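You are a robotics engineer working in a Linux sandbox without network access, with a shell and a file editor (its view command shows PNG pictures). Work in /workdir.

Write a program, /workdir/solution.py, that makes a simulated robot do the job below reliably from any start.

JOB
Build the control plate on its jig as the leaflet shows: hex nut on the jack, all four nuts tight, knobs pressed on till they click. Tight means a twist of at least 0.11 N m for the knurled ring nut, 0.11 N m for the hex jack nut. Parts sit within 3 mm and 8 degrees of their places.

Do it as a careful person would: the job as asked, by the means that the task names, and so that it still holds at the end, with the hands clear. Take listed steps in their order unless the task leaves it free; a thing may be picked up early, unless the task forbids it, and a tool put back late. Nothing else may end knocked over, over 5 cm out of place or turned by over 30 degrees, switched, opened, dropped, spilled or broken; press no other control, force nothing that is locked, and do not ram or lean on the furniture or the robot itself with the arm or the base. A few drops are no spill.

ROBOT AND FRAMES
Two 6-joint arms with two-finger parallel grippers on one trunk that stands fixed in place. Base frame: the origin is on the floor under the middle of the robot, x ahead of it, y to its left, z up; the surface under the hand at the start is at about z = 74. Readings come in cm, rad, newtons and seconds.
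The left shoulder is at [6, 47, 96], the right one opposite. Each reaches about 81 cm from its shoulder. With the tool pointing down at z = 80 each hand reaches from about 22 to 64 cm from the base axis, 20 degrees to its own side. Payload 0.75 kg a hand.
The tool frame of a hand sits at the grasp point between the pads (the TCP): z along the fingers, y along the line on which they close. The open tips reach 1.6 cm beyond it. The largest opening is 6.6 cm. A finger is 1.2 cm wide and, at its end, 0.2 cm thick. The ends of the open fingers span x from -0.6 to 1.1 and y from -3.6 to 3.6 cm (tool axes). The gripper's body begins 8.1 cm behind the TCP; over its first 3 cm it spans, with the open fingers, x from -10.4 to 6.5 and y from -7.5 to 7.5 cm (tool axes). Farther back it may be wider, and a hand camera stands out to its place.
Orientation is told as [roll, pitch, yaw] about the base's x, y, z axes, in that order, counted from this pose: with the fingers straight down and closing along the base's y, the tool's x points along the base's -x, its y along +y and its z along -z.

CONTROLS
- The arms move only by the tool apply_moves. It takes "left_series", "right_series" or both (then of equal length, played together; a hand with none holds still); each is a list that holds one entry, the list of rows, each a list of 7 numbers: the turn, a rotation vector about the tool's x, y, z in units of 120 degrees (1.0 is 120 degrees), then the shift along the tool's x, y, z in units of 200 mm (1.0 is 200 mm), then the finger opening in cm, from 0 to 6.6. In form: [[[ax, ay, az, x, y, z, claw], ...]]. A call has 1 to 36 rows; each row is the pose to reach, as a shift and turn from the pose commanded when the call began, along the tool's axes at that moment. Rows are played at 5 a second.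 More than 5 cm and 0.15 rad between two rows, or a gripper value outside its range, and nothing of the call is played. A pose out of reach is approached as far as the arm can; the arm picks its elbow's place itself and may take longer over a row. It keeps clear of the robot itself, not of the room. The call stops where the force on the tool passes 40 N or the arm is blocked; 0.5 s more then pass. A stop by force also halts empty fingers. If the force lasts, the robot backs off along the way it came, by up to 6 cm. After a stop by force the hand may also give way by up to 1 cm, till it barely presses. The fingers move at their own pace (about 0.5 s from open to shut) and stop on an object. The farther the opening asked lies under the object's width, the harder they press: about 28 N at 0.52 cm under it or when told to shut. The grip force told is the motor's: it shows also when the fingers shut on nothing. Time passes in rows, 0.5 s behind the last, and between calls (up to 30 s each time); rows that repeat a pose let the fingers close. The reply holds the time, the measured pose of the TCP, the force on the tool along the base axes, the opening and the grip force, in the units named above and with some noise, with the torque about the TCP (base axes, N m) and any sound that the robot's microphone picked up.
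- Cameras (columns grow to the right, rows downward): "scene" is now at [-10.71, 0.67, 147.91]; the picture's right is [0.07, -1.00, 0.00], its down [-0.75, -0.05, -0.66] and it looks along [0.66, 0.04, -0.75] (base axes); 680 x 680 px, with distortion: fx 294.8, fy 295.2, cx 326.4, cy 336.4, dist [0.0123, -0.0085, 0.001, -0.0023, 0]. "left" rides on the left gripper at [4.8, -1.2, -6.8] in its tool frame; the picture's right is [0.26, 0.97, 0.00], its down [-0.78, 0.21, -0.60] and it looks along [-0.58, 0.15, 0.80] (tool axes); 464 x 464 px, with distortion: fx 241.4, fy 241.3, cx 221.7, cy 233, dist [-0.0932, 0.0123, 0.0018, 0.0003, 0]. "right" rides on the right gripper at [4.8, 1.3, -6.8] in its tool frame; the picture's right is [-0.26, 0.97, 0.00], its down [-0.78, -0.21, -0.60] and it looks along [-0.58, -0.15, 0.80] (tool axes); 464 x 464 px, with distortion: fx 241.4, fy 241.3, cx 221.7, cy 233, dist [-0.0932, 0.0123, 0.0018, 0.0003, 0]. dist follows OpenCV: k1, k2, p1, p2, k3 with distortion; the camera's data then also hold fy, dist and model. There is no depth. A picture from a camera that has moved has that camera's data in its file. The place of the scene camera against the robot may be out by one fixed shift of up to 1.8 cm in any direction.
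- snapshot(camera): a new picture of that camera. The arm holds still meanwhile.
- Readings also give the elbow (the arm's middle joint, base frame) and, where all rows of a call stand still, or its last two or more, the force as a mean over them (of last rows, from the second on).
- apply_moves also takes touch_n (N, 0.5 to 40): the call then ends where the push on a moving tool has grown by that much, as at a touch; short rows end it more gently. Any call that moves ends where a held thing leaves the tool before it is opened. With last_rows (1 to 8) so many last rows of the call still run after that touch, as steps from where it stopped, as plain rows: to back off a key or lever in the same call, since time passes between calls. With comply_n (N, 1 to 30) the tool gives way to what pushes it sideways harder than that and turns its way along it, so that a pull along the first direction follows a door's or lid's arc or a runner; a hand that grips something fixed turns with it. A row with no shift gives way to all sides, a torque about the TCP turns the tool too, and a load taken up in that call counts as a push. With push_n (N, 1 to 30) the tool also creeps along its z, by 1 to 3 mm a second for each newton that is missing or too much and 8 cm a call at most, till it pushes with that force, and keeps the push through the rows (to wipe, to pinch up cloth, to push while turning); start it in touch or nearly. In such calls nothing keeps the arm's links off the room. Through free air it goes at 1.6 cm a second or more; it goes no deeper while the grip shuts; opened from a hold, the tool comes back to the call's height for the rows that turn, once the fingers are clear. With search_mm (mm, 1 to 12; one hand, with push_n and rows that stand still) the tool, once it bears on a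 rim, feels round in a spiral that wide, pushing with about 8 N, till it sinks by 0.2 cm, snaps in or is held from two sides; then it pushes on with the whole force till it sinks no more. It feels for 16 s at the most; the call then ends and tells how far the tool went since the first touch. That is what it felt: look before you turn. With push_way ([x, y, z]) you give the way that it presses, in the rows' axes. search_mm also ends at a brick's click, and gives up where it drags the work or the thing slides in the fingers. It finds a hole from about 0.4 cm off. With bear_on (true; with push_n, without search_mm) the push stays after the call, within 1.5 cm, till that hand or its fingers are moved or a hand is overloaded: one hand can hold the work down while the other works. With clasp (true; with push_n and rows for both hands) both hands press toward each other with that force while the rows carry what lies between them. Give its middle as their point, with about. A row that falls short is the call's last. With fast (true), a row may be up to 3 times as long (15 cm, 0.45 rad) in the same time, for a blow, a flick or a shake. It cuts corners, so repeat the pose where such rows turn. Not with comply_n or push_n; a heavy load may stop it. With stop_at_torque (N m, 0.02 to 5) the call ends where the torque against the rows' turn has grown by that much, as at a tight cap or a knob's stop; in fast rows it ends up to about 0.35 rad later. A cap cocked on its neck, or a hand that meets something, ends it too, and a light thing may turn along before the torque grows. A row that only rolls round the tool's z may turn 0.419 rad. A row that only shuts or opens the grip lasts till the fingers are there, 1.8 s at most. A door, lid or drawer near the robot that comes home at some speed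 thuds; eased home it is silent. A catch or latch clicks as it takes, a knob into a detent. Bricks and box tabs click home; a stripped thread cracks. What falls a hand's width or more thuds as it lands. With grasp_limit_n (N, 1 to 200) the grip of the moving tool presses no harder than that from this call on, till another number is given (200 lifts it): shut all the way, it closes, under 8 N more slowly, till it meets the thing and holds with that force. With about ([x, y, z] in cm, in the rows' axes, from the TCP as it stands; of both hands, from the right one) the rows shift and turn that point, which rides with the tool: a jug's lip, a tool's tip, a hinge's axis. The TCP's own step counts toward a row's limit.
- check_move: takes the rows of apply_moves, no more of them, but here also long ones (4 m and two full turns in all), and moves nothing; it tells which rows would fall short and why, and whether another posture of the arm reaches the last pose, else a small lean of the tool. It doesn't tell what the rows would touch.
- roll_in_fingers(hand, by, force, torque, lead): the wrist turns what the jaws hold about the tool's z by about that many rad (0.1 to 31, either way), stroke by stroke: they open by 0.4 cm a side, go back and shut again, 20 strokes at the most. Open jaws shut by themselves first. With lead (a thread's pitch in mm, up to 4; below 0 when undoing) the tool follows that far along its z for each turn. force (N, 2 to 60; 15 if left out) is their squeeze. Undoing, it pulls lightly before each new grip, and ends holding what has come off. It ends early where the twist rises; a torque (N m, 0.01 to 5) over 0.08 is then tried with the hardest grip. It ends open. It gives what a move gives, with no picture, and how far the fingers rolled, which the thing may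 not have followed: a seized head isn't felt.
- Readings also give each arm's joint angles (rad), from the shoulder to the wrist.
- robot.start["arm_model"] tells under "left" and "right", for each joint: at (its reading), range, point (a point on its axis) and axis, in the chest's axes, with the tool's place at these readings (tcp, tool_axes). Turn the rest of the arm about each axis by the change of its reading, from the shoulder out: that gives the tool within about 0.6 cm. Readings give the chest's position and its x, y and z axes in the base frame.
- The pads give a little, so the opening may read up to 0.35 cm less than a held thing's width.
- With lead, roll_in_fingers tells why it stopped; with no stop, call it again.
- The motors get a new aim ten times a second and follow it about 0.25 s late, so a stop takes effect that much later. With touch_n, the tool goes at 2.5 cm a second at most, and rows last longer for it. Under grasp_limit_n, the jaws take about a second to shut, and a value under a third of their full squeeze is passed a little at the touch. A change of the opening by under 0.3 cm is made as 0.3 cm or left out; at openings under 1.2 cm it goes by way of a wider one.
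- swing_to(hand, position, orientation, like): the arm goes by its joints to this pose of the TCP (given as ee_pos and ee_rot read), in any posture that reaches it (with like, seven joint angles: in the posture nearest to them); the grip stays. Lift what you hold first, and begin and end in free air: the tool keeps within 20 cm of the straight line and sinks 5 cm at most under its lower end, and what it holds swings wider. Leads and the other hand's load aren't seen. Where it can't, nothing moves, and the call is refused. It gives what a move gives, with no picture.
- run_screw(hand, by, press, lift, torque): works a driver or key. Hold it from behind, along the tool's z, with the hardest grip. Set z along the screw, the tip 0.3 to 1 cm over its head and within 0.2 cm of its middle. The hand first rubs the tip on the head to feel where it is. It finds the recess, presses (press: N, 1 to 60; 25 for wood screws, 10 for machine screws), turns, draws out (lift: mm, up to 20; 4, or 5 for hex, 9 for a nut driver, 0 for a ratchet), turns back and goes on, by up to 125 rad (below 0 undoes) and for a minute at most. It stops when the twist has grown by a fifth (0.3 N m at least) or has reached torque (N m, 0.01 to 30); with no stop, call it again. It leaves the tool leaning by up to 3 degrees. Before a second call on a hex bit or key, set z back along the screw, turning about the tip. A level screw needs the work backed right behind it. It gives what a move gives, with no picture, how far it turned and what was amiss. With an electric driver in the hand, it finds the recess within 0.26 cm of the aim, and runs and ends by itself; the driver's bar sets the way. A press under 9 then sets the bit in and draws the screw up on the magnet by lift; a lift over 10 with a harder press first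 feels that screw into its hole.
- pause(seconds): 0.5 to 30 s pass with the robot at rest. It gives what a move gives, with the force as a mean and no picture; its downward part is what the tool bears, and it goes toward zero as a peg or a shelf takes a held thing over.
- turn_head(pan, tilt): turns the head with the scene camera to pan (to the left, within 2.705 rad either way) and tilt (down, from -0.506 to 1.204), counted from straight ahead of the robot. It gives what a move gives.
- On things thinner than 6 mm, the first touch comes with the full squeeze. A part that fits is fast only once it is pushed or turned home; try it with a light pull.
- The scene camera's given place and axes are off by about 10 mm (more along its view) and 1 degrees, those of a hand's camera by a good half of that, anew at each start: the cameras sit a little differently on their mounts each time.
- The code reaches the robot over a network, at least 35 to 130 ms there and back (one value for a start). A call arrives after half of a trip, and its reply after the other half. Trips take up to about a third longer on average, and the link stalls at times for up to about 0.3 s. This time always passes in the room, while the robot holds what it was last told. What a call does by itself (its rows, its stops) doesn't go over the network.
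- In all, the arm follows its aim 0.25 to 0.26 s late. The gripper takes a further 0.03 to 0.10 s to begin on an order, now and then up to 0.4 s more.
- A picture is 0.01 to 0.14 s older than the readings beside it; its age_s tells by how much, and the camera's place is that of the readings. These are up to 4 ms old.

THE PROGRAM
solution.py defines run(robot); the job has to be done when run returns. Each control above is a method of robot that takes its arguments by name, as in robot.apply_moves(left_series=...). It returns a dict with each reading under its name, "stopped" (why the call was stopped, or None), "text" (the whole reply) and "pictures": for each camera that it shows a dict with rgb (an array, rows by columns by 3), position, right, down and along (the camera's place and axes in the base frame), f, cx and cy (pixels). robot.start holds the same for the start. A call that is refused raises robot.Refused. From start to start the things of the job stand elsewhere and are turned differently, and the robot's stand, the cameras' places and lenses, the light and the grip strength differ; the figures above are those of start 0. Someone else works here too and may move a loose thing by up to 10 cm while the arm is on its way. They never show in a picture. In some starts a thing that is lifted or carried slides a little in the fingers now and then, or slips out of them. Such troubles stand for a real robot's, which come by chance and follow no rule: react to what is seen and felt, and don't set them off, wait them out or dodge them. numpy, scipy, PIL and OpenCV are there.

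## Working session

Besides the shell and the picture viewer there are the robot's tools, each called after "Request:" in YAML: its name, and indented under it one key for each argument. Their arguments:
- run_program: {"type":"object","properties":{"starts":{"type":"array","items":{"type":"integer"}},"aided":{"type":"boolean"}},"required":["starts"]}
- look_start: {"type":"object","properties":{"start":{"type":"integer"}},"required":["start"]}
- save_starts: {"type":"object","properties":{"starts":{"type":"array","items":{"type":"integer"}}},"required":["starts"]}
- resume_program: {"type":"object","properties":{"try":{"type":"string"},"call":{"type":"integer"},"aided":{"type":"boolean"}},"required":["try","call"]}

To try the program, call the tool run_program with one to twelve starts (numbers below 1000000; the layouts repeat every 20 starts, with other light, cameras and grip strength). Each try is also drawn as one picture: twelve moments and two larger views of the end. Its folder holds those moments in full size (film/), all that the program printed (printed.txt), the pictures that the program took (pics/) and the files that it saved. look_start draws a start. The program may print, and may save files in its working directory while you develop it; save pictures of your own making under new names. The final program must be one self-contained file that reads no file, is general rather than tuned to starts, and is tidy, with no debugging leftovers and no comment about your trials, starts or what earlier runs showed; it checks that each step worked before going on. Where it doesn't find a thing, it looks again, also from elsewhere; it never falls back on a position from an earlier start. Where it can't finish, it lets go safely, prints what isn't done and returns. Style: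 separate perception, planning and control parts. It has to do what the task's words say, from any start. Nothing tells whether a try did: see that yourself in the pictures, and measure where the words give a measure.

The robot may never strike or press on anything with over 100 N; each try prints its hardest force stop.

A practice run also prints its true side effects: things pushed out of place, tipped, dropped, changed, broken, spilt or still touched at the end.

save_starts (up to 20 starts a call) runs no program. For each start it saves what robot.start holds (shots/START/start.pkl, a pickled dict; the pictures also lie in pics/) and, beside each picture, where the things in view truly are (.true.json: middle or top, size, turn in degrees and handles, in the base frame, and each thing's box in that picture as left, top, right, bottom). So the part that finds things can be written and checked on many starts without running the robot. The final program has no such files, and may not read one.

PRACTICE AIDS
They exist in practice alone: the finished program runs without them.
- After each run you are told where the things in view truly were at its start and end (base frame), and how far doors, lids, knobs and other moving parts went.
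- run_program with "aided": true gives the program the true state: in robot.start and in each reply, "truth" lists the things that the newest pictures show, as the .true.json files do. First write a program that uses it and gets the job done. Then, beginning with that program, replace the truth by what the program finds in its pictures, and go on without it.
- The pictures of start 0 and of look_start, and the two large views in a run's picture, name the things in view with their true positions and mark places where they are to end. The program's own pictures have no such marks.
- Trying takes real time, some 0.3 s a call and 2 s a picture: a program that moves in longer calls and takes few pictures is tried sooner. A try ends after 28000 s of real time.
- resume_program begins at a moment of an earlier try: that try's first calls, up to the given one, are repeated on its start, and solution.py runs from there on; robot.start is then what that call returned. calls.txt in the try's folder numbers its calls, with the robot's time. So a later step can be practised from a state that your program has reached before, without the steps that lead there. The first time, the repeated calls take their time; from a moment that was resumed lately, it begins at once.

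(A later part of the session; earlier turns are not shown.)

```bash
cd /workdir; cat src/8_job.py
```

```text
# ============================================================ control: handling the parts

SEATING_TORQUE, TIGHT_TORQUE = 0.08, 0.14
LEAD = 0.012                                # how far a nut goes down for each rad


class Hands:
    """Both arms at the bench; one works while the other waits aside."""

    def __init__(self, robot, bench):
        self.robot, self.bench = robot, bench
        self.arms = [Arm(robot, side) for side in ("left", "right")]
        self.arm = None                     # the one at work
        self.held, self.grip = None, None   # the kind of part in it, and its pose in the tool frame

    def nearest_arm(self, point):
        return min(self.arms, key=lambda arm: norm((point - arm.shoulder)[:2]))

    def obstacles(self, *without):
        return Obstacles(FIXTURES + [(PLATFORM, self.arms[0].cal.base)] + self.bench.bodies(*without))

    @property
    def load(self):
        return Part(self.held, self.arm.tool @ self.grip)

    @staticmethod
    def waiting_place(arm):
        side = np.sign(arm.linkage.shoulder[1])
        return arm.cal.base @ upright((27, 36 * side, BENCH_HEIGHT + 22), -0.5 * side) @ hold(0, 0, 0)

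    def park(self):
        if self.arm:
            self.go(self.arm, self.waiting_place(self.arm), FULL_OPEN)
            self.arm.swing(self.arm.order)
            self.arm = None

    def choose(self, arm):
        if arm is not self.arm:
            self.park()
            self.arm = arm

    def go(self, arm, goal, claw=None):
        """Take a hand to a pose, over everything that lies between."""
        self.choose(arm)
        points = hand_points(arm.opening, arm.opening if claw is None else claw)
        if self.held:
            points = np.vstack([points, carry(self.grip, self.held.shape.points[::3])])
        way = plan_way(arm, self.obstacles(), shifted(goal, -arm.beyond_reach(goal)), points)
        if not arm.in_step:
            arm.move(way[0])
            arm.swing(arm.order)
        if self.held:
            arm.move(*way)
        else:
            arm.move(*way, claw=claw, pace=4, fast=True)

    def rise(self, height):
        T = shifted(self.arm.tool, UP * height)
        self.arm.move(shifted(T, -self.arm.beyond_reach(T) * 0.5), pace=0.8)

    def look(self, *beside):
        """A picture from the hand at work, with its calibration brought up to date."""
        view = self.arm.snapshot()
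        if not self.held:
            sight_fingers(self.arm, view)
        hiding = self.bench.bodies() + [part.body for part in beside] + ([self.load.body] if self.held else [])
        sight_station(self.arm, view, hiding)
        return view

    def look_at(self, arm, point, distance, *attitude):
        self.go(arm, plan_look(arm, self.obstacles(), point, distance, *attitude), FULL_OPEN)
        return self.look()

    def calibrate(self, arm):
        """Learn from the fingers and the station where an arm and its camera truly are."""
        for roll in (0, 1.2, -1.2):
            arm.cal = Calibration(arm.linkage, arm.cal.base, arm.told_mount)
            self.go(arm, plan_look(arm, self.obstacles(), np.zeros(3), 18, roll), 1.5)
            for opening in (1.5, 3.5, FULL_OPEN):
                arm.grip(opening)
                view = arm.snapshot()
                sight_fingers(arm, view)
            view.T = inverse(arm.cal.base) @ view.T
            station = find_station(view)
            if station is None:
                continue
            arm.cal.base = inverse(station)
            arm.locate(view)
            sight_station(arm, view)
            middle = np.array([0, 2.5 * np.sign(arm.shoulder[1]), 1])
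            views = [self.look_at(arm, middle, distance, *deg(attitude)) for distance, *attitude in
                     ((12, -70, 12, 0), (10, -140, 0, 12), (9, 0, 25, -12), (10, 140, 15, 0), (8, 70, 0, 12), (7, 0, 0, 0))]
            if all(view.placed for view in views[-3:]):
                return
        raise Trouble("the jig is not to be seen")

    def pick(self, plan):
        arm, part, kind = plan.arm, plan.part, plan.part.kind
        top = carry(part.T, kind.shape.corners)[:, 2].max()
        goal = part.T @ plan.grasp
        self.go(arm, shifted(goal, UP * (top + 1.2 - carry(goal, TIP)[2])), kind.grip_width + SPREAD_TO_TAKE)
        view, others = self.look(), FIXTURES + self.bench.bodies(part)
        tilt = 0.002 if tilt_of(part.T) < 0.03 else 0.05
        seen = refit(view, part, loose(0.25, 0.01 + tilt, tilt, 0.1), others, shift=12)
        note('seen', kind.name, seen.score, untwist(seen.T @ inverse(part.T), part.middle))
        SHOW(view, [seen], 'seen')
        if seen.score < 0.45:
            raise Trouble(f"the {kind.name} is no longer where it was")
        part.T = seen.T
        goal = part.T @ plan.grasp
        arm.move(shifted(goal, UP * 0.7), pace=0.8)
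        miss = arm.glide(shifted(goal, UP * 0.15 * plan.touch), sideways=0.1)
        if plan.touch:
            miss[2] = max(0, arm.sink(shifted(goal, -UP * 0.3), firmness=0.3, pace=0.18) - 0.3)
        if abs(miss[2]) > 0.3:
            raise Trouble(f"the fingers did not get down round the {kind.name}")
        arm.grip(0)
        note('grip', miss, arm.opening, arm.reply[arm.side + '_grasp_force'], arm.tip)
        if not -0.32 < arm.opening - kind.grip_width < 0.15:
            raise Trouble(f"the fingers missed the {kind.name}")
        self.bench.loose.remove(part)
        self.held, self.grip = kind, inverse(arm.tool) @ part.T
        self.grip[1, 3] -= carry(self.grip, UP * kind.grip_height)[1] * (kind is not PLATE)
        self.look_at_load()
        self.rise(2.5)

    def holds(self):
        return self.held is not None and self.arm.opening > self.held.grip_width - 0.45

    def look_at_load(self):
        if not self.holds():
            raise Trouble(f"the {self.held.name} has left the fingers")
        self.grip, score = sight_held(self.look(), self.held, self.grip, FIXTURES + self.bench.bodies())
        return score

    def anchor_load(self, z):
        """Slide the held part along the line of sight to the height at which it was felt to touch."""
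        T = self.load.T
        sight = T[:3, 3] - (self.arm.tool @ self.arm.cal.mount)[:3, 3]
        if abs(z - T[2, 3]) < 0.3:
            self.grip = inverse(self.arm.tool) @ shifted(T, sight * (z - T[2, 3]) / sight[2])

    def lower(self, goal, gate):
        """Come down to a tool pose with the held part; tells whether the part has passed the gate."""
        arm, point = self.arm, self.grip[:3, 3]
        floor = carry(goal, point)[2]
        passed = np.inf if gate is None else max(gate - 0.2, floor + 0.15)
        start = shifted(goal, UP * (max(0.1, (gate or 0) - floor) + 0.2))
        if self.load.T[2, 3] > carry(start, point)[2] + 0.7:
            arm.move(shifted(start, UP * 0.45), pace=0.35)
        arm.glide(start, point, 0.06, 0.1)
        left = arm.sink(goal, point)
        for radius in (0.2, 0.3):
            if floor + left > passed or left > 0.15 and gate and self.held in (POT, JACK):
                arm.wiggle(radius, 0.05, {JACK: 0.04, POT: 0.02, PLATE: 0.015}.get(self.held, 0))
                note('wiggled', self.load.T[:3, 3] - carry(goal, point))
                left = arm.sink(goal, point)
        return floor + left <= passed

    def put(self, target, gate=None, extra=0.3):
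        """Lower the held part, past a rim at the height gate, and let it go; gives the part as it was left."""
        arm, kind, obstacles = self.arm, self.held, self.obstacles()
        above = UP * (max(0.1, (gate or 0) - target[2, 3]) + 0.8)

        def plan():
            cost, turned, gap = plan_setting(arm, obstacles, kind, self.grip, target, extra)
            if np.isinf(cost):
                raise Trouble(f"the {kind.name} cannot be set down as it is held")
            return shifted(turned @ inverse(self.grip), UP * gap)

        goal = plan()
        self.go(arm, shifted(goal, above))
        if self.look_at_load() < 0.42 and gate:
            raise Trouble(f"the {kind.name} is not to be seen in the fingers")
        for attempt in range(4):
            before, goal = goal, plan()
            if attempt or norm(untwist(goal @ inverse(before), arm.tip) * [1, 1, 1, 8, 8, 8]) > 0.4:
                arm.move(shifted(arm.tool, UP * 1.0), shifted(goal, above + UP * 0.3), shifted(goal, above), pace=0.6)
                if not attempt:
                    self.look_at_load()
                    goal = plan()
            if self.lower(goal, gate):
                part = self.load
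                self.let_go()
                return part
            self.look_at_load()
            self.anchor_load(gate)
        raise Trouble(f"the {kind.name} does not go into its place")

    def set_aside(self):
        """Put the held part down on the free spot that suits its grip best."""
        arm, obstacles, kind = self.arm, self.obstacles(), self.held
        self.rise(2.5)
        self.look_at_load()
        places = [place for place in waysides(self.arms, obstacles, kind) if place[2, 3] != PEG_TOP]
        settings = [plan_setting(arm, obstacles, kind, self.grip, place, 1.5, kind is not PLATE) for place in places]
        cost, target, _ = min(settings, key=lambda setting: setting[0])
        if np.isfinite(cost):
            return self.put(target, extra=1.5)
        tool = plan_look(arm, obstacles, places[0][:3, 3], 5)
        lowest = carry(tool, np.vstack([carry(self.grip, kind.shape.corners), hand_points(arm.opening)]))[:, 2].min()
        self.go(arm, shifted(tool, UP * (places[0][2, 3] + 0.8 - lowest)))
        arm.sink(shifted(arm.tool, -UP * 0.7))
        part = self.load
        self.let_go()
        return part

    def let_go(self):
        self.arm.relax()
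        if self.holds() or self.held is None:
            self.arm.grip(self.arm.opening + 1.2)
        self.held = None
        self.rise(2.6)

    def poise_over(self, part, height, opening):
        """Bring the finger tips just over a point on a part's axis; gives the tool pose that touches it."""
        point = carry(part.T, UP * height)
        arm, table = self.nearest_arm(point), upright(point - UP * KNOB.grip_height) @ grasps(KNOB)[0]
        cost, _ = rate_poses(arm, self.obstacles(part), KNOB, table, 0.1)
        if np.isinf(cost.min()):
            raise Trouble(f"the {part.kind.name} is out of reach")
        goal = table.reshape(-1, 4, 4)[cost.argmin()]
        self.go(arm, shifted(goal, UP * (SHAFT_TOP + 2 - point[2])), opening)
        self.look()
        arm.move(shifted(goal, UP * 0.7), pace=0.8)
        arm.glide(shifted(goal, UP * 0.2))
        return goal

    def tamp(self, part):
        """Press lightly on a part that sits too high, with a finger on either side of its post."""
        goal = self.poise_over(part, {POT: 1.28, JACK: 2.2}.get(part.kind, part.kind.height), 1.3)
        self.arm.sink(shifted(goal, -UP * 0.8), firmness=0.6)
        self.arm.wiggle(0.05, 0.05, turns=2)
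        self.arm.relax()
        self.rise(2.6)
        self.arm.grip(3.2)

    def press_home(self, knob):
        """Press a knob down with shut fingers until it clicks."""
        self.poise_over(knob, KNOB.height, 0)
        arm = self.arm
        clicks, start = arm.clicks, arm.tip
        for _ in range(24):
            stopped = arm.play([arm.order + arm.bearing(0.3) + arm.steps((start - arm.tip) * [0.5, 0.5, 0])] * 2)
            note('press', arm.tip, arm.force, stopped, arm.clicks > clicks)
            if stopped or arm.clicks > clicks or start[2] - arm.tip[2] > 1:
                break
        arm.relax()
        self.rise(1.5)
        arm.grip(3.2)
        if arm.clicks == clicks:
            raise Trouble("the knob does not click")

    def stroke(self, nut, torque, slow, most=np.inf):
        """Grip a nut and turn it clockwise: how far it went, and why it stopped short, if it did."""
        arm, width = self.arm, nut.kind.grip_width
        height = max(nut.T[2, 3], NUT_SEAT + 0.17)
        start, arc, sway = plan_stroke(arm, nut, height)
        if norm(arm.tip - nut.middle) > 0.9:
            self.go(arm, shifted(start, UP * 2.5), width + SPREAD_TO_TURN)
            self.look()
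            arm.move(shifted(start, UP * 0.6), pace=0.8)
        else:
            back = wrap(yaw_of(start @ inverse(arm.tool)) - 2.5) + 2.5
            arm.check(arm.follow(arm.circling(nut.middle, back, 0.36, sway), free=False, fast=True))
        for _ in range(3):
            miss = arm.glide(start, sideways=0.13 if nut.turned else 0.08, over=0.1, under=height - NUT_SEAT - 0.04)
            arm.grip(0)
            note('regrip', miss, arm.opening, arm.tip)
            if -0.32 < arm.opening - width < -0.02 or -0.02 <= arm.opening - width < 0.2 and arm.tip[2] > NUT_SEAT + 0.15:
                break
            arm.grip(width + SPREAD_TO_TURN)
            self.rise(1.0)
        else:
            raise Trouble(f"the fingers missed the {nut.kind.name}")
        roll = arm.q[5]
        route = arm.circling(nut.middle, -min(arc, most), 0.13 if slow else 0.36, sway)
        stopped = arm.screw(route, 0.2, fast=not slow, stop_at_torque=torque)
        gone = arm.q[5] - roll
        note('stroke', slow, torque, sway, arc, gone, bool(stopped), arm.moment, arm.tip, arm.force, arm.opening, (arm.q - arm.order)[5])
        z = max(nut.T[2, 3] - LEAD * gone * (nut.turned > 3), NUT_SEAT)
        nut.T, nut.turned = upright([*nut.T[:2, 3], z], yaw_of(arm.tool @ pose(R=FINGERS_DOWN))), nut.turned + gone
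        arm.relax(width + SPREAD_TO_TURN)
        return gone, stopped

    def look_at_nut(self, nut):
        view = self.look()
        seen = refit(view, nut, loose(0.04, 0.12, 0.02, 0.05), FIXTURES + self.bench.bodies(nut), swing=0.54)
        note('nut', nut.turned, seen.score, seen.T[:3, 3], np.degrees(tilt_of(seen.T)), yaw_of(inverse(nut.T) @ seen.T))
        SHOW(view, [seen], 'nut')
        if seen.score < 0.35:
            raise Trouble(f"the {nut.kind.name} is not to be seen on its post")
        nut.T = upright(seen.T[:3, 3], yaw_of(seen.T))

    def screw_down(self, nut):
        """Run a nut down until it is seated, then tighten it in short strokes until the twist stops two of them."""
        self.choose(self.nearest_arm(nut.middle))
        limit, unseen, jams = nut.turned + 70, 0.0, 0
        while nut.turned < limit and jams < 5:
            gone, stopped = self.stroke(nut, SEATING_TORQUE, slow=nut.T[2, 3] < NUT_SEAT + 0.13)
            unseen += gone
            if stopped or unseen > 9:
                self.look_at_nut(nut)
                unseen = 0.0
            jams += bool(stopped)
            if stopped and nut.T[2, 3] < NUT_SEAT + 0.22:
                stops = 0
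                for _ in range(4):
                    stops += "torque" in (self.stroke(nut, TIGHT_TORQUE, True, 0.9)[1] or "")
                    if stops == 2:
                        self.rise(2.6)
                        return
                    self.look_at_nut(nut)
        raise Trouble(f"the {nut.kind.name} does not get tight")


# ============================================================ the job

BENCH_SPOTS = [(-9, 22), (9, 24), (12, 8), (-9, 6), (-9, -10), (10, -8)]
BOARD_SPOTS = [(0, -18), (8, -18)]
MOST_TROUBLES, MOST_TASKS = 8, 120


class Job:
    """Builds the control plate, always doing the first thing that is wanting."""

    def __init__(self, robot):
        self.robot, self.bench = robot, Bench()
        self.hands = Hands(robot, self.bench)
        self.steps = [step for stage in STAGES for step in stage]
        self.askew = collections.Counter()      # how often a part on the jig has been seen to sit badly
        self.fastened = set()                   # tight nuts, and knobs that have clicked

    def set_up(self):
        hands = self.hands
        for arm in hands.arms:
            arm.swing(arm.cal.joints(hands.waiting_place(arm)))
        station = find_station(View(self.robot.start["pictures"]["scene"]))
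        for pan in (0, 0.35, -0.35):
            if station is None:
                self.robot.turn_head(pan=pan, tilt=0.9)
                station = find_station(View(self.robot.snapshot(camera="scene")["pictures"]["scene"]))
        if station is None:
            raise Trouble("the jig is not to be seen")
        self.bench.loose.append(Part(PLATE, pose(PLATE_STAND)))
        base = inverse(station)
        for arm in hands.arms:
            arm.cal.base = base
            hands.calibrate(arm)
            base = arm.cal.base
            for x, y in BENCH_SPOTS:
                if (y > 0) == (arm.side == "left"):
                    self.survey((x, y), TALL_PARTS, 19, arm=arm)
        for spot in BOARD_SPOTS:
            self.survey(spot, RINGS, 8, arm=arm)
        self.steps = plan_order(hands.arms)

    # ---- looking for parts

    def survey(self, spot, kinds, distance, roll=0.0, arm=None):
        point = np.array([*spot[:2], 0.0])
        view = self.hands.look_at(arm or self.hands.nearest_arm(point), point, distance, roll)
        self.bench.take_in(view, kinds, point, 1.1 * distance + 1)

    def retrieve(self, kind, spot):
        """Look for a part that was lost near a spot."""
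        known = len(self.bench.all(kind))
        for distance, roll in ((9, 0.0), (13, 1.6), (13, -1.6)):
            self.survey(spot, (kind,), distance, roll)
            if len(self.bench.all(kind)) > known:
                return

    def search(self, kind):
        """Look over the bench until a loose part of a kind is known."""
        spots = BOARD_SPOTS * (kind in RINGS) + BENCH_SPOTS
        for distance, roll in ((8 if kind in RINGS else 19, 0.0), (13, 1.6), (13, -1.6)):
            for spot in spots:
                if self.bench.all(kind):
                    return
                self.survey(spot, RINGS if kind in RINGS else TALL_PARTS, distance, roll)
        if not self.bench.all(kind):
            raise Trouble(f"no {kind.name} is to be found")

    def note_down(self, part):
        """Remember a part that was set aside, looking for it if it is not seen there."""
        view = self.hands.look(part)
        z = PLATE_STAND[2] if part.kind is PLATE else PEG_TOP * any(norm(part.T[:3, 3] - peg) < 0.8 for peg in PEGS)
        expected = Part(part.kind, upright([*part.T[:2, 3], z], yaw_of(part.T)))
        seen = refit(view, expected, loose(0.2, 0.01, 0.002, 0.08), FIXTURES + self.bench.bodies(), shift=8)
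        note('put', part.kind.name, seen.score, seen.T[:3, 3])
        SHOW(view, [seen], 'put')
        if seen.score > 0.45:
            self.bench.loose.append(seen)
        else:
            self.retrieve(part.kind, part.middle)

    # ---- checking the work

    def sight(self, colours, step, closely, yaw=0.0):
        part = self.bench.built.get(step)
        expected = part or Part(step.kind, step.pose(step.rest, yaw))
        return sight_step(colours, step, expected, FIXTURES + self.bench.bodies(part), closely)

    def record(self, step, verdict, seen):
        """Take in what was seen of a step's part."""
        built = self.bench.built
        if verdict == MISSING:
            built.pop(step, None)
            self.fastened.discard(step)
        elif verdict != HIDDEN:
            part = built.setdefault(step, seen)
            exact = verdict == ASKEW or step.kind in NUTS + (KNOB,)
            part.T = seen.T if exact else step.pose(step.rest)
            self.bench.loose = [other for other in self.bench.loose
                                if other.kind is not step.kind or norm(other.middle - part.middle) > 1]
        self.askew[step] = self.askew[step] + 1 if verdict == ASKEW else 0

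    def inspect(self, step):
        """Look closely, from up to three sides, whether a step's part sits in its place."""
        point, sightings = step.pose(step.rest)[:3, 3], {}
        arm, was_built = self.hands.nearest_arm(point), step in self.bench.built
        for roll, tilt in ((0, 0), (0.9, 0.2), (-0.9, -0.2)):
            view = self.hands.look_at(arm, point, 5, roll, deg(18), tilt)
            verdict, seen = self.sight(Colours(view, []), step, True)
            again, sightings[verdict] = verdict in sightings, seen
            if verdict == SEATED or again and verdict != HIDDEN:
                break
        verdict = next(verdict for verdict in (SEATED, ASKEW, MISSING, HIDDEN) if verdict in sightings)
        note('INSPECTED', step.kind.name, step.y, verdict)
        self.record(step, verdict, sightings[verdict])
        if verdict == MISSING and was_built:
            self.retrieve(step.kind, point)

    def review(self, view, latest=None):
        """Check all that a view shows of the work, and inspect what is in doubt."""
        colours, doubts = Colours(view, []), []
        for step, part in self.bench.built.items():
            if step is latest or step in self.fastened or self.is_locked(step):
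                continue
            under = latest is not None and latest.covers(step)
            closely = under and step.kind is POT and latest.kind in (PLATE, WASHER) and norm(part.middle - view.eye) < 15
            verdict, _ = self.sight(colours, step, closely)
            if verdict in (ASKEW, MISSING) or verdict == HIDDEN and under and step.kind is WASHER:
                doubts.append(step)
        for step in doubts:
            note('DOUBT', step.kind.name, step.y)
            self.inspect(step)

    def uppermost(self, step):
        """The step whose part has to come off first to lay a step's place bare, or else that step."""
        covers = [other for other in self.bench.built if other.covers(step)]
        return self.uppermost(max(covers, key=lambda other: other.rest)) if covers else step

    def is_locked(self, step):
        """Whether a nut that has been turned holds a step's part down."""
        top = self.uppermost(step)
        return top is not step and (top in self.fastened or self.bench.built[top].turned > 0)

    # ---- the tasks

    def plan(self, step):
        """The best carry of any part that suits a step, seen from near by."""
        hands, checked, goal = self.hands, [], step.pose(step.release)
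        for _ in range(8):
            self.search(step.kind)
            parts = checked or self.bench.all(step.kind)
            plan = min((plan_carry(hands.arms, hands.obstacles(part), part, goal) for part in parts),
                       key=lambda plan: plan.cost)
            note('plan', step.kind.name, plan.cost, plan.arm.side, plan.part.T[:3, 3], np.degrees(np.arccos(-(plan.part.T @ plan.grasp)[2, 2])), plan.touch, plan.direct, plan.target[:3, 3])
            if checked or step.kind is PLATE:
                if np.isinf(plan.cost):
                    raise Trouble(f"the {step.kind.name} cannot be taken")
                return plan
            self.survey(plan.part.middle, RINGS + TALL_PARTS, 7, arm=plan.arm if np.isfinite(plan.cost) else None)
            checked = [part for part in self.bench.all(step.kind) if norm(part.middle - plan.part.middle) < 2]
        raise Trouble(f"no {step.kind.name} is to be found")

    def fetch(self, step):
        """Bring a part to its place on the jig, or to a wayside on the way there."""
        hands, plan = self.hands, self.plan(step)
        hands.pick(plan)
        if not plan.direct:
            self.note_down(hands.put(plan.target, PIN_TOP if plan.target[2, 3] > 1 else None))
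            return
        left = hands.put(plan.target, step.gate)
        view = hands.look(left)
        verdict, seen = self.sight(Colours(view, []), step, True, yaw_of(left.T))
        if verdict == SEATED:
            self.record(step, verdict, seen)
        else:
            self.bench.built[step] = Part(step.kind, step.pose(step.rest, yaw_of(left.T)))
            self.inspect(step)
        self.review(view, step if step in self.bench.built else None)

    def tamp(self, step):
        self.hands.tamp(self.bench.built[step])
        self.inspect(step)

    def take_off(self, step):
        """Take a part off the jig again."""
        hands, part = self.hands, self.bench.built.pop(step)
        self.bench.loose.append(part)
        obstacles = hands.obstacles(part)
        plan = plan_carry(hands.arms, obstacles, part, waysides(hands.arms, obstacles, part.kind)[0])
        if np.isinf(plan.cost):
            raise Trouble(f"the {step.kind.name} cannot be taken off")
        hands.pick(plan)
        self.askew[step] = 0
        self.note_down(hands.set_aside())

    def fasten(self, step):
        part = self.bench.built[step]
        if step.kind is KNOB:
            self.hands.press_home(part)
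        else:
            self.hands.screw_down(part)
        self.fastened.add(step)
        self.review(self.hands.look())

    def next_task(self):
        """The first thing that is wanting and can be done, with its step; None when there is none."""
        built = self.bench.built
        for step in self.steps:
            top = self.uppermost(step)
            if self.is_locked(step) or step in self.fastened:
                continue
            if step not in built:
                return (self.fetch, step) if top is step else (self.take_off, top)
            if self.askew[step] and not built[step].turned:
                return (self.tamp, step) if top is step and self.askew[step] < 3 else (self.take_off, top)
            if step.kind in NUTS + (KNOB,):
                return self.fasten, step
        return None

    def recover(self, step):
        """Get the hand empty and clear, and find again what it has lost."""
        hands = self.hands
        for _ in range(4):
            try:
                if hands.arm is None:
                    return
                spot, lost = hands.arm.tip, None if hands.holds() else hands.held
                if hands.holds():
                    self.note_down(hands.set_aside())
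                else:
                    hands.let_go()
                    if step in self.bench.built or norm((spot - step.pose(0)[:3, 3])[:2]) < 2.5 + 5 * (step.kind is PLATE):
                        self.inspect(step)
                if lost and step not in self.bench.built:
                    self.retrieve(lost, spot)
                return
            except Trouble as trouble:
                note('TROUBLE in recovery', trouble)
                continue
        raise Trouble("the hand does not get free")

    def build(self):
        troubles = collections.Counter()
        for _ in range(MOST_TASKS):
            if self.next_task() is None:
                return
            task, step = self.next_task()
            CHECK(self, task.__name__, step)
            try:
                task(step)
            except Trouble as trouble:
                note('TROUBLE', trouble)
                troubles[step] += 1
                if troubles[step] >= MOST_TROUBLES:
                    raise
                self.recover(step)
        raise Trouble("the parts keep coming off")
```

```bash
cd /workdir; cat src/3_view.py src/6_see.py; cat dev/build.sh dev/lg.sh; bash dev/build.sh
```

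```text
# ============================================================ perception: fitting shapes to a picture

class View:
    """One picture with its camera."""

    def __init__(self, picture):
        self.rgb = picture["rgb"]
        self.focal = np.array([picture["f"], picture.get("fy", picture["f"])])
        self.centre = np.array([picture["cx"], picture["cy"]])
        self.lens = np.array(picture.get("dist", np.zeros(5)), float)
        axes = np.c_[picture["right"], picture["down"], picture["along"]]
        self.told = pose(picture["position"], Rotation.from_matrix(axes).as_matrix())
        self.T = self.told.copy()
        self.size = np.array(self.rgb.shape[1::-1])
        self.placed = False             # whether the station has confirmed the camera's pose
        self.screens = []               # (shape, pose) of what may stand in front of anything
        self.soft = cv2.GaussianBlur(self.rgb.astype(np.float32), (0, 0), 0.7)
        self.image = self.soft @ np.float32([[0.33, 1, 0], [0.34, -1, 0.8], [0.33, 0, -0.8]])
        light = self.image[..., 0]
        self.light = cv2.GaussianBlur(light, (0, 0), 2) + 0.25 * np.percentile(light, 70)
        self.slopes = [cv2.Sobel(self.image, -1, *d) / 8 / self.light[..., None] for d in ((1, 0), (0, 1))]

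    @property
    def eye(self):
        return self.T[:3, 3]

    def pixels(self, points):
        local = (points - self.eye) @ self.T[:3, :3]
        p = local[..., :2] / np.maximum(local[..., 2:], 0.1)
        r2 = np.minimum((p * p).sum(-1, keepdims=True), 6)
        k1, k2, p1, p2, k3 = self.lens
        bent = p * (1 + r2 * (k1 + r2 * (k2 + r2 * k3)))
        bent += 2 * p[..., :1] * p[..., 1:] * [p1, p2] + (r2 + 2 * p * p) * [p2, p1]
        return bent * self.focal + self.centre

    def rays(self, pixels):
        seen = (np.asarray(pixels, float) - self.centre) / self.focal
        p = cv2.undistortPointsIter(seen.reshape(-1, 1, 2), np.eye(3), self.lens, None, None, (3, 30, 1e-7))[:, 0]
        return unit(np.c_[p, np.ones(len(p))] @ self.T[:3, :3].T)

    def ground(self, pixels, z):
        rays = self.rays(pixels)
        return self.eye + rays * (z - self.eye[2]) / np.minimum(rays[:, 2:], -1e-3)

    def read(self, image, pixels):
        grid = pixels.reshape(len(pixels), -1, 2).astype(np.float32)
        values = cv2.remap(image, grid, None, cv2.INTER_LINEAR, borderMode=cv2.BORDER_REPLICATE)
        return values.reshape(pixels.shape[:-1] + image.shape[2:])

    def sees(self, points, others=(), margin=0.06):
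        """Which points lie in the picture with nothing in front of them."""
        pixels = self.pixels(points)
        free = ((pixels > 4) & (pixels < self.size - 5)).all(1)
        for group, slack in ((self.screens, margin), (others, -0.004)):
            for shape, T in group:
                if free.any():
                    back = inverse(T)
                    free[free] = ~shape.hides(carry(back, self.eye), carry(back, points[free]), slack)
        return free

    def visible(self, shape, T, others=()):
        index = shape.shows(carry(inverse(T), self.eye))
        return index[self.sees(carry(T, shape.points[index]), others)]

    def trace(self, shape, T, index):
        """Place, pixel, normal in the picture and weight of the given edge samples."""
        points = carry(T, shape.points[index])
        pixels = self.pixels(points)
        run = (self.pixels(points + 0.1 * shape.spans[index] @ T[:3, :3].T) - pixels) * 10
        return points, pixels, unit(run[:, ::-1] * [-1, 1]), np.minimum(norm(run, axis=1) / 2.5, 1)

    def crispness(self, pixels, normals):
        """How clearly an edge runs across the normals at these pixels, from -1 to 1."""
        gx, gy = (self.read(slope, pixels) for slope in self.slopes)
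        nx, ny = normals[..., :1], normals[..., 1:]
        across, along = norm(gx * nx + gy * ny, axis=-1), norm(gy * nx - gx * ny, axis=-1)
        return (across - along) / (across + along + 0.05)

    def nearest_edges(self, pixels, normals, reach):
        """Offset along each normal to the most likely edge, and the trust in it from 0 to 1."""
        span = max(2, np.ceil(2 * reach)) + 1
        t = np.arange(-span, span + 0.01, 0.5)
        line = pixels[:, None] + t[:, None] * normals[:, None]
        side = (normals[:, ::-1] * [-1, 1])[:, None]
        profile = sum(self.read(self.image, line + k * side) for k in (-1, 0, 1)) / 3
        slope = norm(profile[:, 2:] - profile[:, :-2], axis=2)
        before, here, after = slope[:, :-2], slope[:, 1:-1], slope[:, 2:]
        peak = (here > before) & (here >= after)
        offset = t[2:-2] + peak * 0.25 * (before - after) / np.minimum(before - 2 * here + after, -1e-6)
        contrast = (here / self.read(self.light, pixels)[:, None]) ** 2
        trust = peak * contrast / (contrast + 0.04 ** 2) * np.exp(-0.5 * (offset / reach) ** 2)
        best = np.arange(len(pixels)), trust.argmax(1)
        return offset[best], trust[best]

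    def leverage(self, points, normals, pivot):
        """Pixels moved along the normals for each unit of a twist about pivot."""
        here = self.pixels(points)
        rate = np.stack([((self.pixels(points + 1e-3 * e) - here) * normals).sum(1) for e in np.eye(3)], 1) * 1e3
        return np.c_[rate, np.cross(points - pivot, rate)]


class Fit:
    """A fitted pose T, the share of its outline found, how much outline that is, and what it tells."""

    def __init__(self, T, score=0.0, amount=0.0, information=np.zeros((6, 6))):
        self.T, self.score, self.amount, self.information = T, score, amount, information


FINE = (2, 1.5, 1, 0.8, 0.8)
WIDE = (5, 4, 3, 3) + FINE


def loose(sideways, height, tilt, yaw):
    """The covariance of a twist that is known this well."""
    return np.diag(np.square([sideways, sideways, height, tilt, tilt, yaw]))


def fit_shape(view, shape, expected, spread, pivot, others=(), reaches=FINE, start=None, keep=None):
    """Fit the edges of a shape; spread is the covariance of a twist of its expected pose about pivot."""
    T = expected if start is None else start
    prior = np.linalg.inv(spread)
    step = untwist(T @ inverse(expected), pivot)
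    for k, reach in enumerate(reaches):
        if k % 3 == 0:
            index = view.visible(shape, T, others)
            index = index if keep is None else index[keep[index]]
            if len(index) < 6:
                return Fit(T)
        points, pixels, normals, weight = view.trace(shape, T, index)
        offset, trust = view.nearest_edges(pixels, normals, reach)
        J = view.leverage(points, normals, pivot + step[:3])
        weighted = J.T * trust * weight / (0.5 + reach / 2) ** 2
        information = weighted @ J
        step = step + np.linalg.solve(information + prior, weighted @ offset - prior @ step)
        T = twist(step, pivot) @ expected
    return Fit(T, trust @ weight / weight.sum(), weight.sum(), information)


def best_shift(view, pixels, normals, weight, radius, step=1.5):
    """The shift in the picture that lays a traced outline best on edges, and how well."""
    thinned = np.diff(np.floor(np.r_[0, np.cumsum(weight)] * min(1, 250 / weight.sum()))) > 0
    if thinned.sum() < 5:
        return np.zeros(2), 0.0
    grid = np.arange(-np.ceil(radius / step), np.ceil(radius / step) + 1) * step
    shifts = np.stack(np.meshgrid(grid, grid), -1).reshape(-1, 2)
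    scores = view.crispness(pixels[thinned, None] + shifts, normals[thinned, None]).mean(0)
    return shifts[scores.argmax()], scores.max()


def swing_onto(view, shape, T, radius, rolls=(0,), others=()):
    """Swing a shape about the eye until its outline lies on edges."""
    index = view.visible(shape, T, others)
    if len(index) < 6:
        return T
    middle = carry(T, shape.points[index].mean(0))
    sight = unit(middle - view.eye)
    rolled = [twist(np.r_[0, 0, 0, sight * roll], view.eye) @ T for roll in rolls]
    tries = [best_shift(view, *view.trace(shape, R, index)[1:], radius) for R in rolled]
    best = int(np.argmax([score for _, score in tries]))
    ray = view.rays(view.pixels(middle) + tries[best][0])[0]
    return twist(np.r_[0, 0, 0, np.cross(sight, ray)], view.eye) @ rolled[best]



# ============================================================ perception: the arms' true places, and what lies where

def sight_fingers(arm, view):
    """Refine the camera's mount from the outline of the fingers."""
    cal = arm.cal
    ends = Shape([Solid(carry(T, shape.solids[0].corners), step=0.12)
                  for shape, T in fingers_at(np.eye(4), view.opening)])
    view.T, view.screens = cal.mount.copy(), []
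    front = np.vstack([np.einsum("nkj,nj->nk", s.normals, view.eye - s.points) > 0 for s in ends.solids])
    keep = (front[:, 0] != front[:, 1]) & (ends.points[:, 2] > -1.8)
    spread = cal.spread[12:, 12:] + cal.SIGHTING
    starts = [np.eye(4)]
    if spread[:3, :3].trace() > 0.2 ** 2:
        sight, index = unit(TIP - view.eye), np.flatnonzero(keep)
        starts = []
        for depth in (-0.9, -0.45, 0, 0.45, 0.9):
            T = pose(sight * depth)
            shift, _ = best_shift(view, *view.trace(ends, T, index)[1:], 40)
            tip = carry(T, TIP)
            starts.append(shifted(T, view.eye + view.rays(view.pixels(tip) + shift)[0] * norm(tip - view.eye) - tip))
    fit = max((fit_shape(view, ends, np.eye(4), spread, view.eye, reaches=WIDE, start=T, keep=keep) for T in starts),
              key=lambda f: f.score)
    if fit.score > 0.6:
        cal.learn_mount(inverse(fit.T) @ view.T, fit.information / 4)
    arm.locate(view)


def sight_station(arm, view, others=()):
    """Refine the calibration from the jig and the peg board, if the view shows them."""
    cal = arm.cal
    index = view.visible(STATION, np.eye(4), others)
    if len(index) < 60:
        return
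    pivot = STATION.points[index].mean(0)
    doubt = cal.doubt(view.q, pivot)
    points, _, normals, _ = view.trace(STATION, np.eye(4), index)
    J = view.leverage(points, normals, pivot)
    blur = np.sqrt(np.percentile(((J @ doubt) * J).sum(1), 80))
    start = None
    if blur > 1.5:
        sight = unit(pivot - view.eye)
        roll = 2.5 * np.sqrt(sight @ doubt[3:, 3:] @ sight)
        rolls = np.linspace(-roll, roll, 2 * int(roll / 0.03) + 1) if roll > 0.03 else (0,)
        start = swing_onto(view, STATION, np.eye(4), min(3 * blur, 50), rolls, others)
    reaches = (6, 5, 4) + WIDE if blur > 3 else WIDE if blur > 0.7 else FINE
    fit = fit_shape(view, STATION, np.eye(4), doubt * 2, pivot, others, reaches, start)
    if fit.score > 0.55 and fit.amount > 40:
        # Undo the pull of the prior, so that the filter does not count it twice.
        step = untwist(fit.T, pivot)
        information = fit.information / 4
        step += np.linalg.solve(fit.information + 1e-3 * np.eye(6), np.linalg.solve(doubt * 2, step))
        cal.learn_camera(view.q, inverse(twist(step, pivot)) @ view.T, information, pivot)
        arm.locate(view)
        view.placed = True
    note('station', arm.side, blur, fit.score, fit.amount, untwist(fit.T, pivot))


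def sight_held(view, kind, grip, others):
    """The pose in the tool frame of a part that is held, where it was or where it has slid to, and its score."""
    frame = np.kron(np.eye(2), view.tool[:3, :3])

    def fit(spread, slide=np.zeros(6)):
        part = Part(kind, view.tool @ twist(slide, TIP) @ grip)
        return refit(view, part, frame @ np.diag(np.square(spread)) @ frame.T, others)

    slid = (0.3, 0.05, 0.2, 0.03, 0.15, 0.08)
    best = fit((0.06, 0.04, 0.03, 0.015, 0.02, 0.03))
    first = best.score
    rivals = [fit(slid)]
    if max(best.score, rivals[0].score) < 0.55:
        rivals += [fit(slid, np.array([x, 0, 0, 0, pitch, 0])) for x in (-0.6, -0.3, 0, 0.3, 0.6) for pitch in (-0.4, 0, 0.4)]
    rival = max(rivals, key=lambda part: part.score)
    best = rival if rival.score > best.score + 0.04 else best
    note('held', kind.name, first, rival.score, untwist(inverse(grip) @ inverse(view.tool) @ best.T, np.zeros(3)))
    SHOW(view, [best], 'held')
    return inverse(view.tool) @ best.T, best.score


SEATED, ASKEW, MISSING, HIDDEN = "seated", "askew", "missing", "hidden"


def sight_step(colours, step, expected, others, closely):
    """What a view tells of a step's part on the jig, and the part as it is seen."""
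    view, kind = colours.view, step.kind
    share, area = colours.vouch(expected, others)
    if area < 0.3:
        return HIDDEN, expected
    if not closely:
        return SEATED if share > 0.35 else MISSING, expected
    lifts = (0, step.release + 0.15 - step.rest) if kind in (PLATE, WASHER) else (0,)
    spread = loose(0.06, 0.08, 0.03, 0.12) if kind in (POT, JACK) else loose(0.08, 0.15, 0.05, 0.08)
    swing = {POT: 0.3, JACK: 0.15, HEX_NUT: 0.54}.get(kind, 0)
    part = max((refit(view, Part(kind, shifted(expected.T, UP * lift)), spread, others, swing=swing) for lift in lifts),
               key=lambda part: part.score)
    share, (x, y, z) = max(share, colours.vouch(part, others)[0]), part.T[:3, 3] - step.pose(step.rest)[:3, 3]
    yaw = abs(wrap(yaw_of(part.T), np.pi)) * (kind in (POT, JACK, PLATE))
    right = np.hypot(x, y) < 0.25 and z < step.slack and tilt_of(part.T) < step.tilt and yaw < deg(6.5)
    verdict = MISSING if share < 0.45 else SEATED if right and part.score > 0.42 else ASKEW
    note('sight', kind.name, step.y, verdict, share, area, part.score, part.T[:3, 3], np.degrees(tilt_of(part.T)), np.degrees(yaw))
    SHOW(view, [part], 'sight')
    return verdict, part


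class Bench:
    """What is known to lie where."""

    def __init__(self):
        self.loose, self.built = [], {}     # parts on the bench; parts on the jig by their steps

    def all(self, kind):
        return [part for part in self.loose if part.kind is kind]

    def bodies(self, *without):
        return [part.body for part in [*self.built.values(), *self.loose] if part not in without]

    def take_in(self, view, kinds, centre, reach, toppled=False):
        """Bring the loose parts of some kinds up to date from a view round a place."""
        sought = [part for part in self.loose if part.kind in kinds]
        found = find_parts(view, kinds, centre, reach, FIXTURES + self.bodies(*sought), toppled)
        for old in sought:
            distance = norm(old.middle - view.eye)
            rivals = [new for new in found if norm(new.middle - old.middle) < 1.4]
            if rivals and old.distance and distance > 1.4 * old.distance:
                found = [new for new in found if new not in rivals]
            elif rivals or distance < 24 and norm((old.middle - centre)[:2]) < reach / 2:
                self.loose.remove(old)
        self.loose += found
        note('found', centre, [(p.kind.name, p.T[:3, 3].round(1).tolist(), round(np.degrees(yaw_of(p.T))), round(np.degrees(tilt_of(p.T))), round(float(p.edges), 2), round(float(p.score), 2)) for p in found])
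        SHOW(view, found, 'found', False)
#!/bin/bash
cd /workdir; cat src/[0-9]*.py > dev/core.py
#!/bin/bash
# usage: lg.sh RUN_START [from-call] [to-call] [exclude]
cd /workdir; R=$(ls -d runs/*$1 | tail -1); awk -v a=${2:-0} -v b=${3:-99999} '{ if ($1 ~ /^\[[0-9]+\]$/) n=substr($1,2,length($1)-2)+0; if (n>=a && n<=b) print }' $R/log.txt | grep -Ev "${4:-station|CHECKPOINT}" | sed -e 's/  */ /g' -e 's/\[ /[/g' | cut -c1-${W:-200}
```

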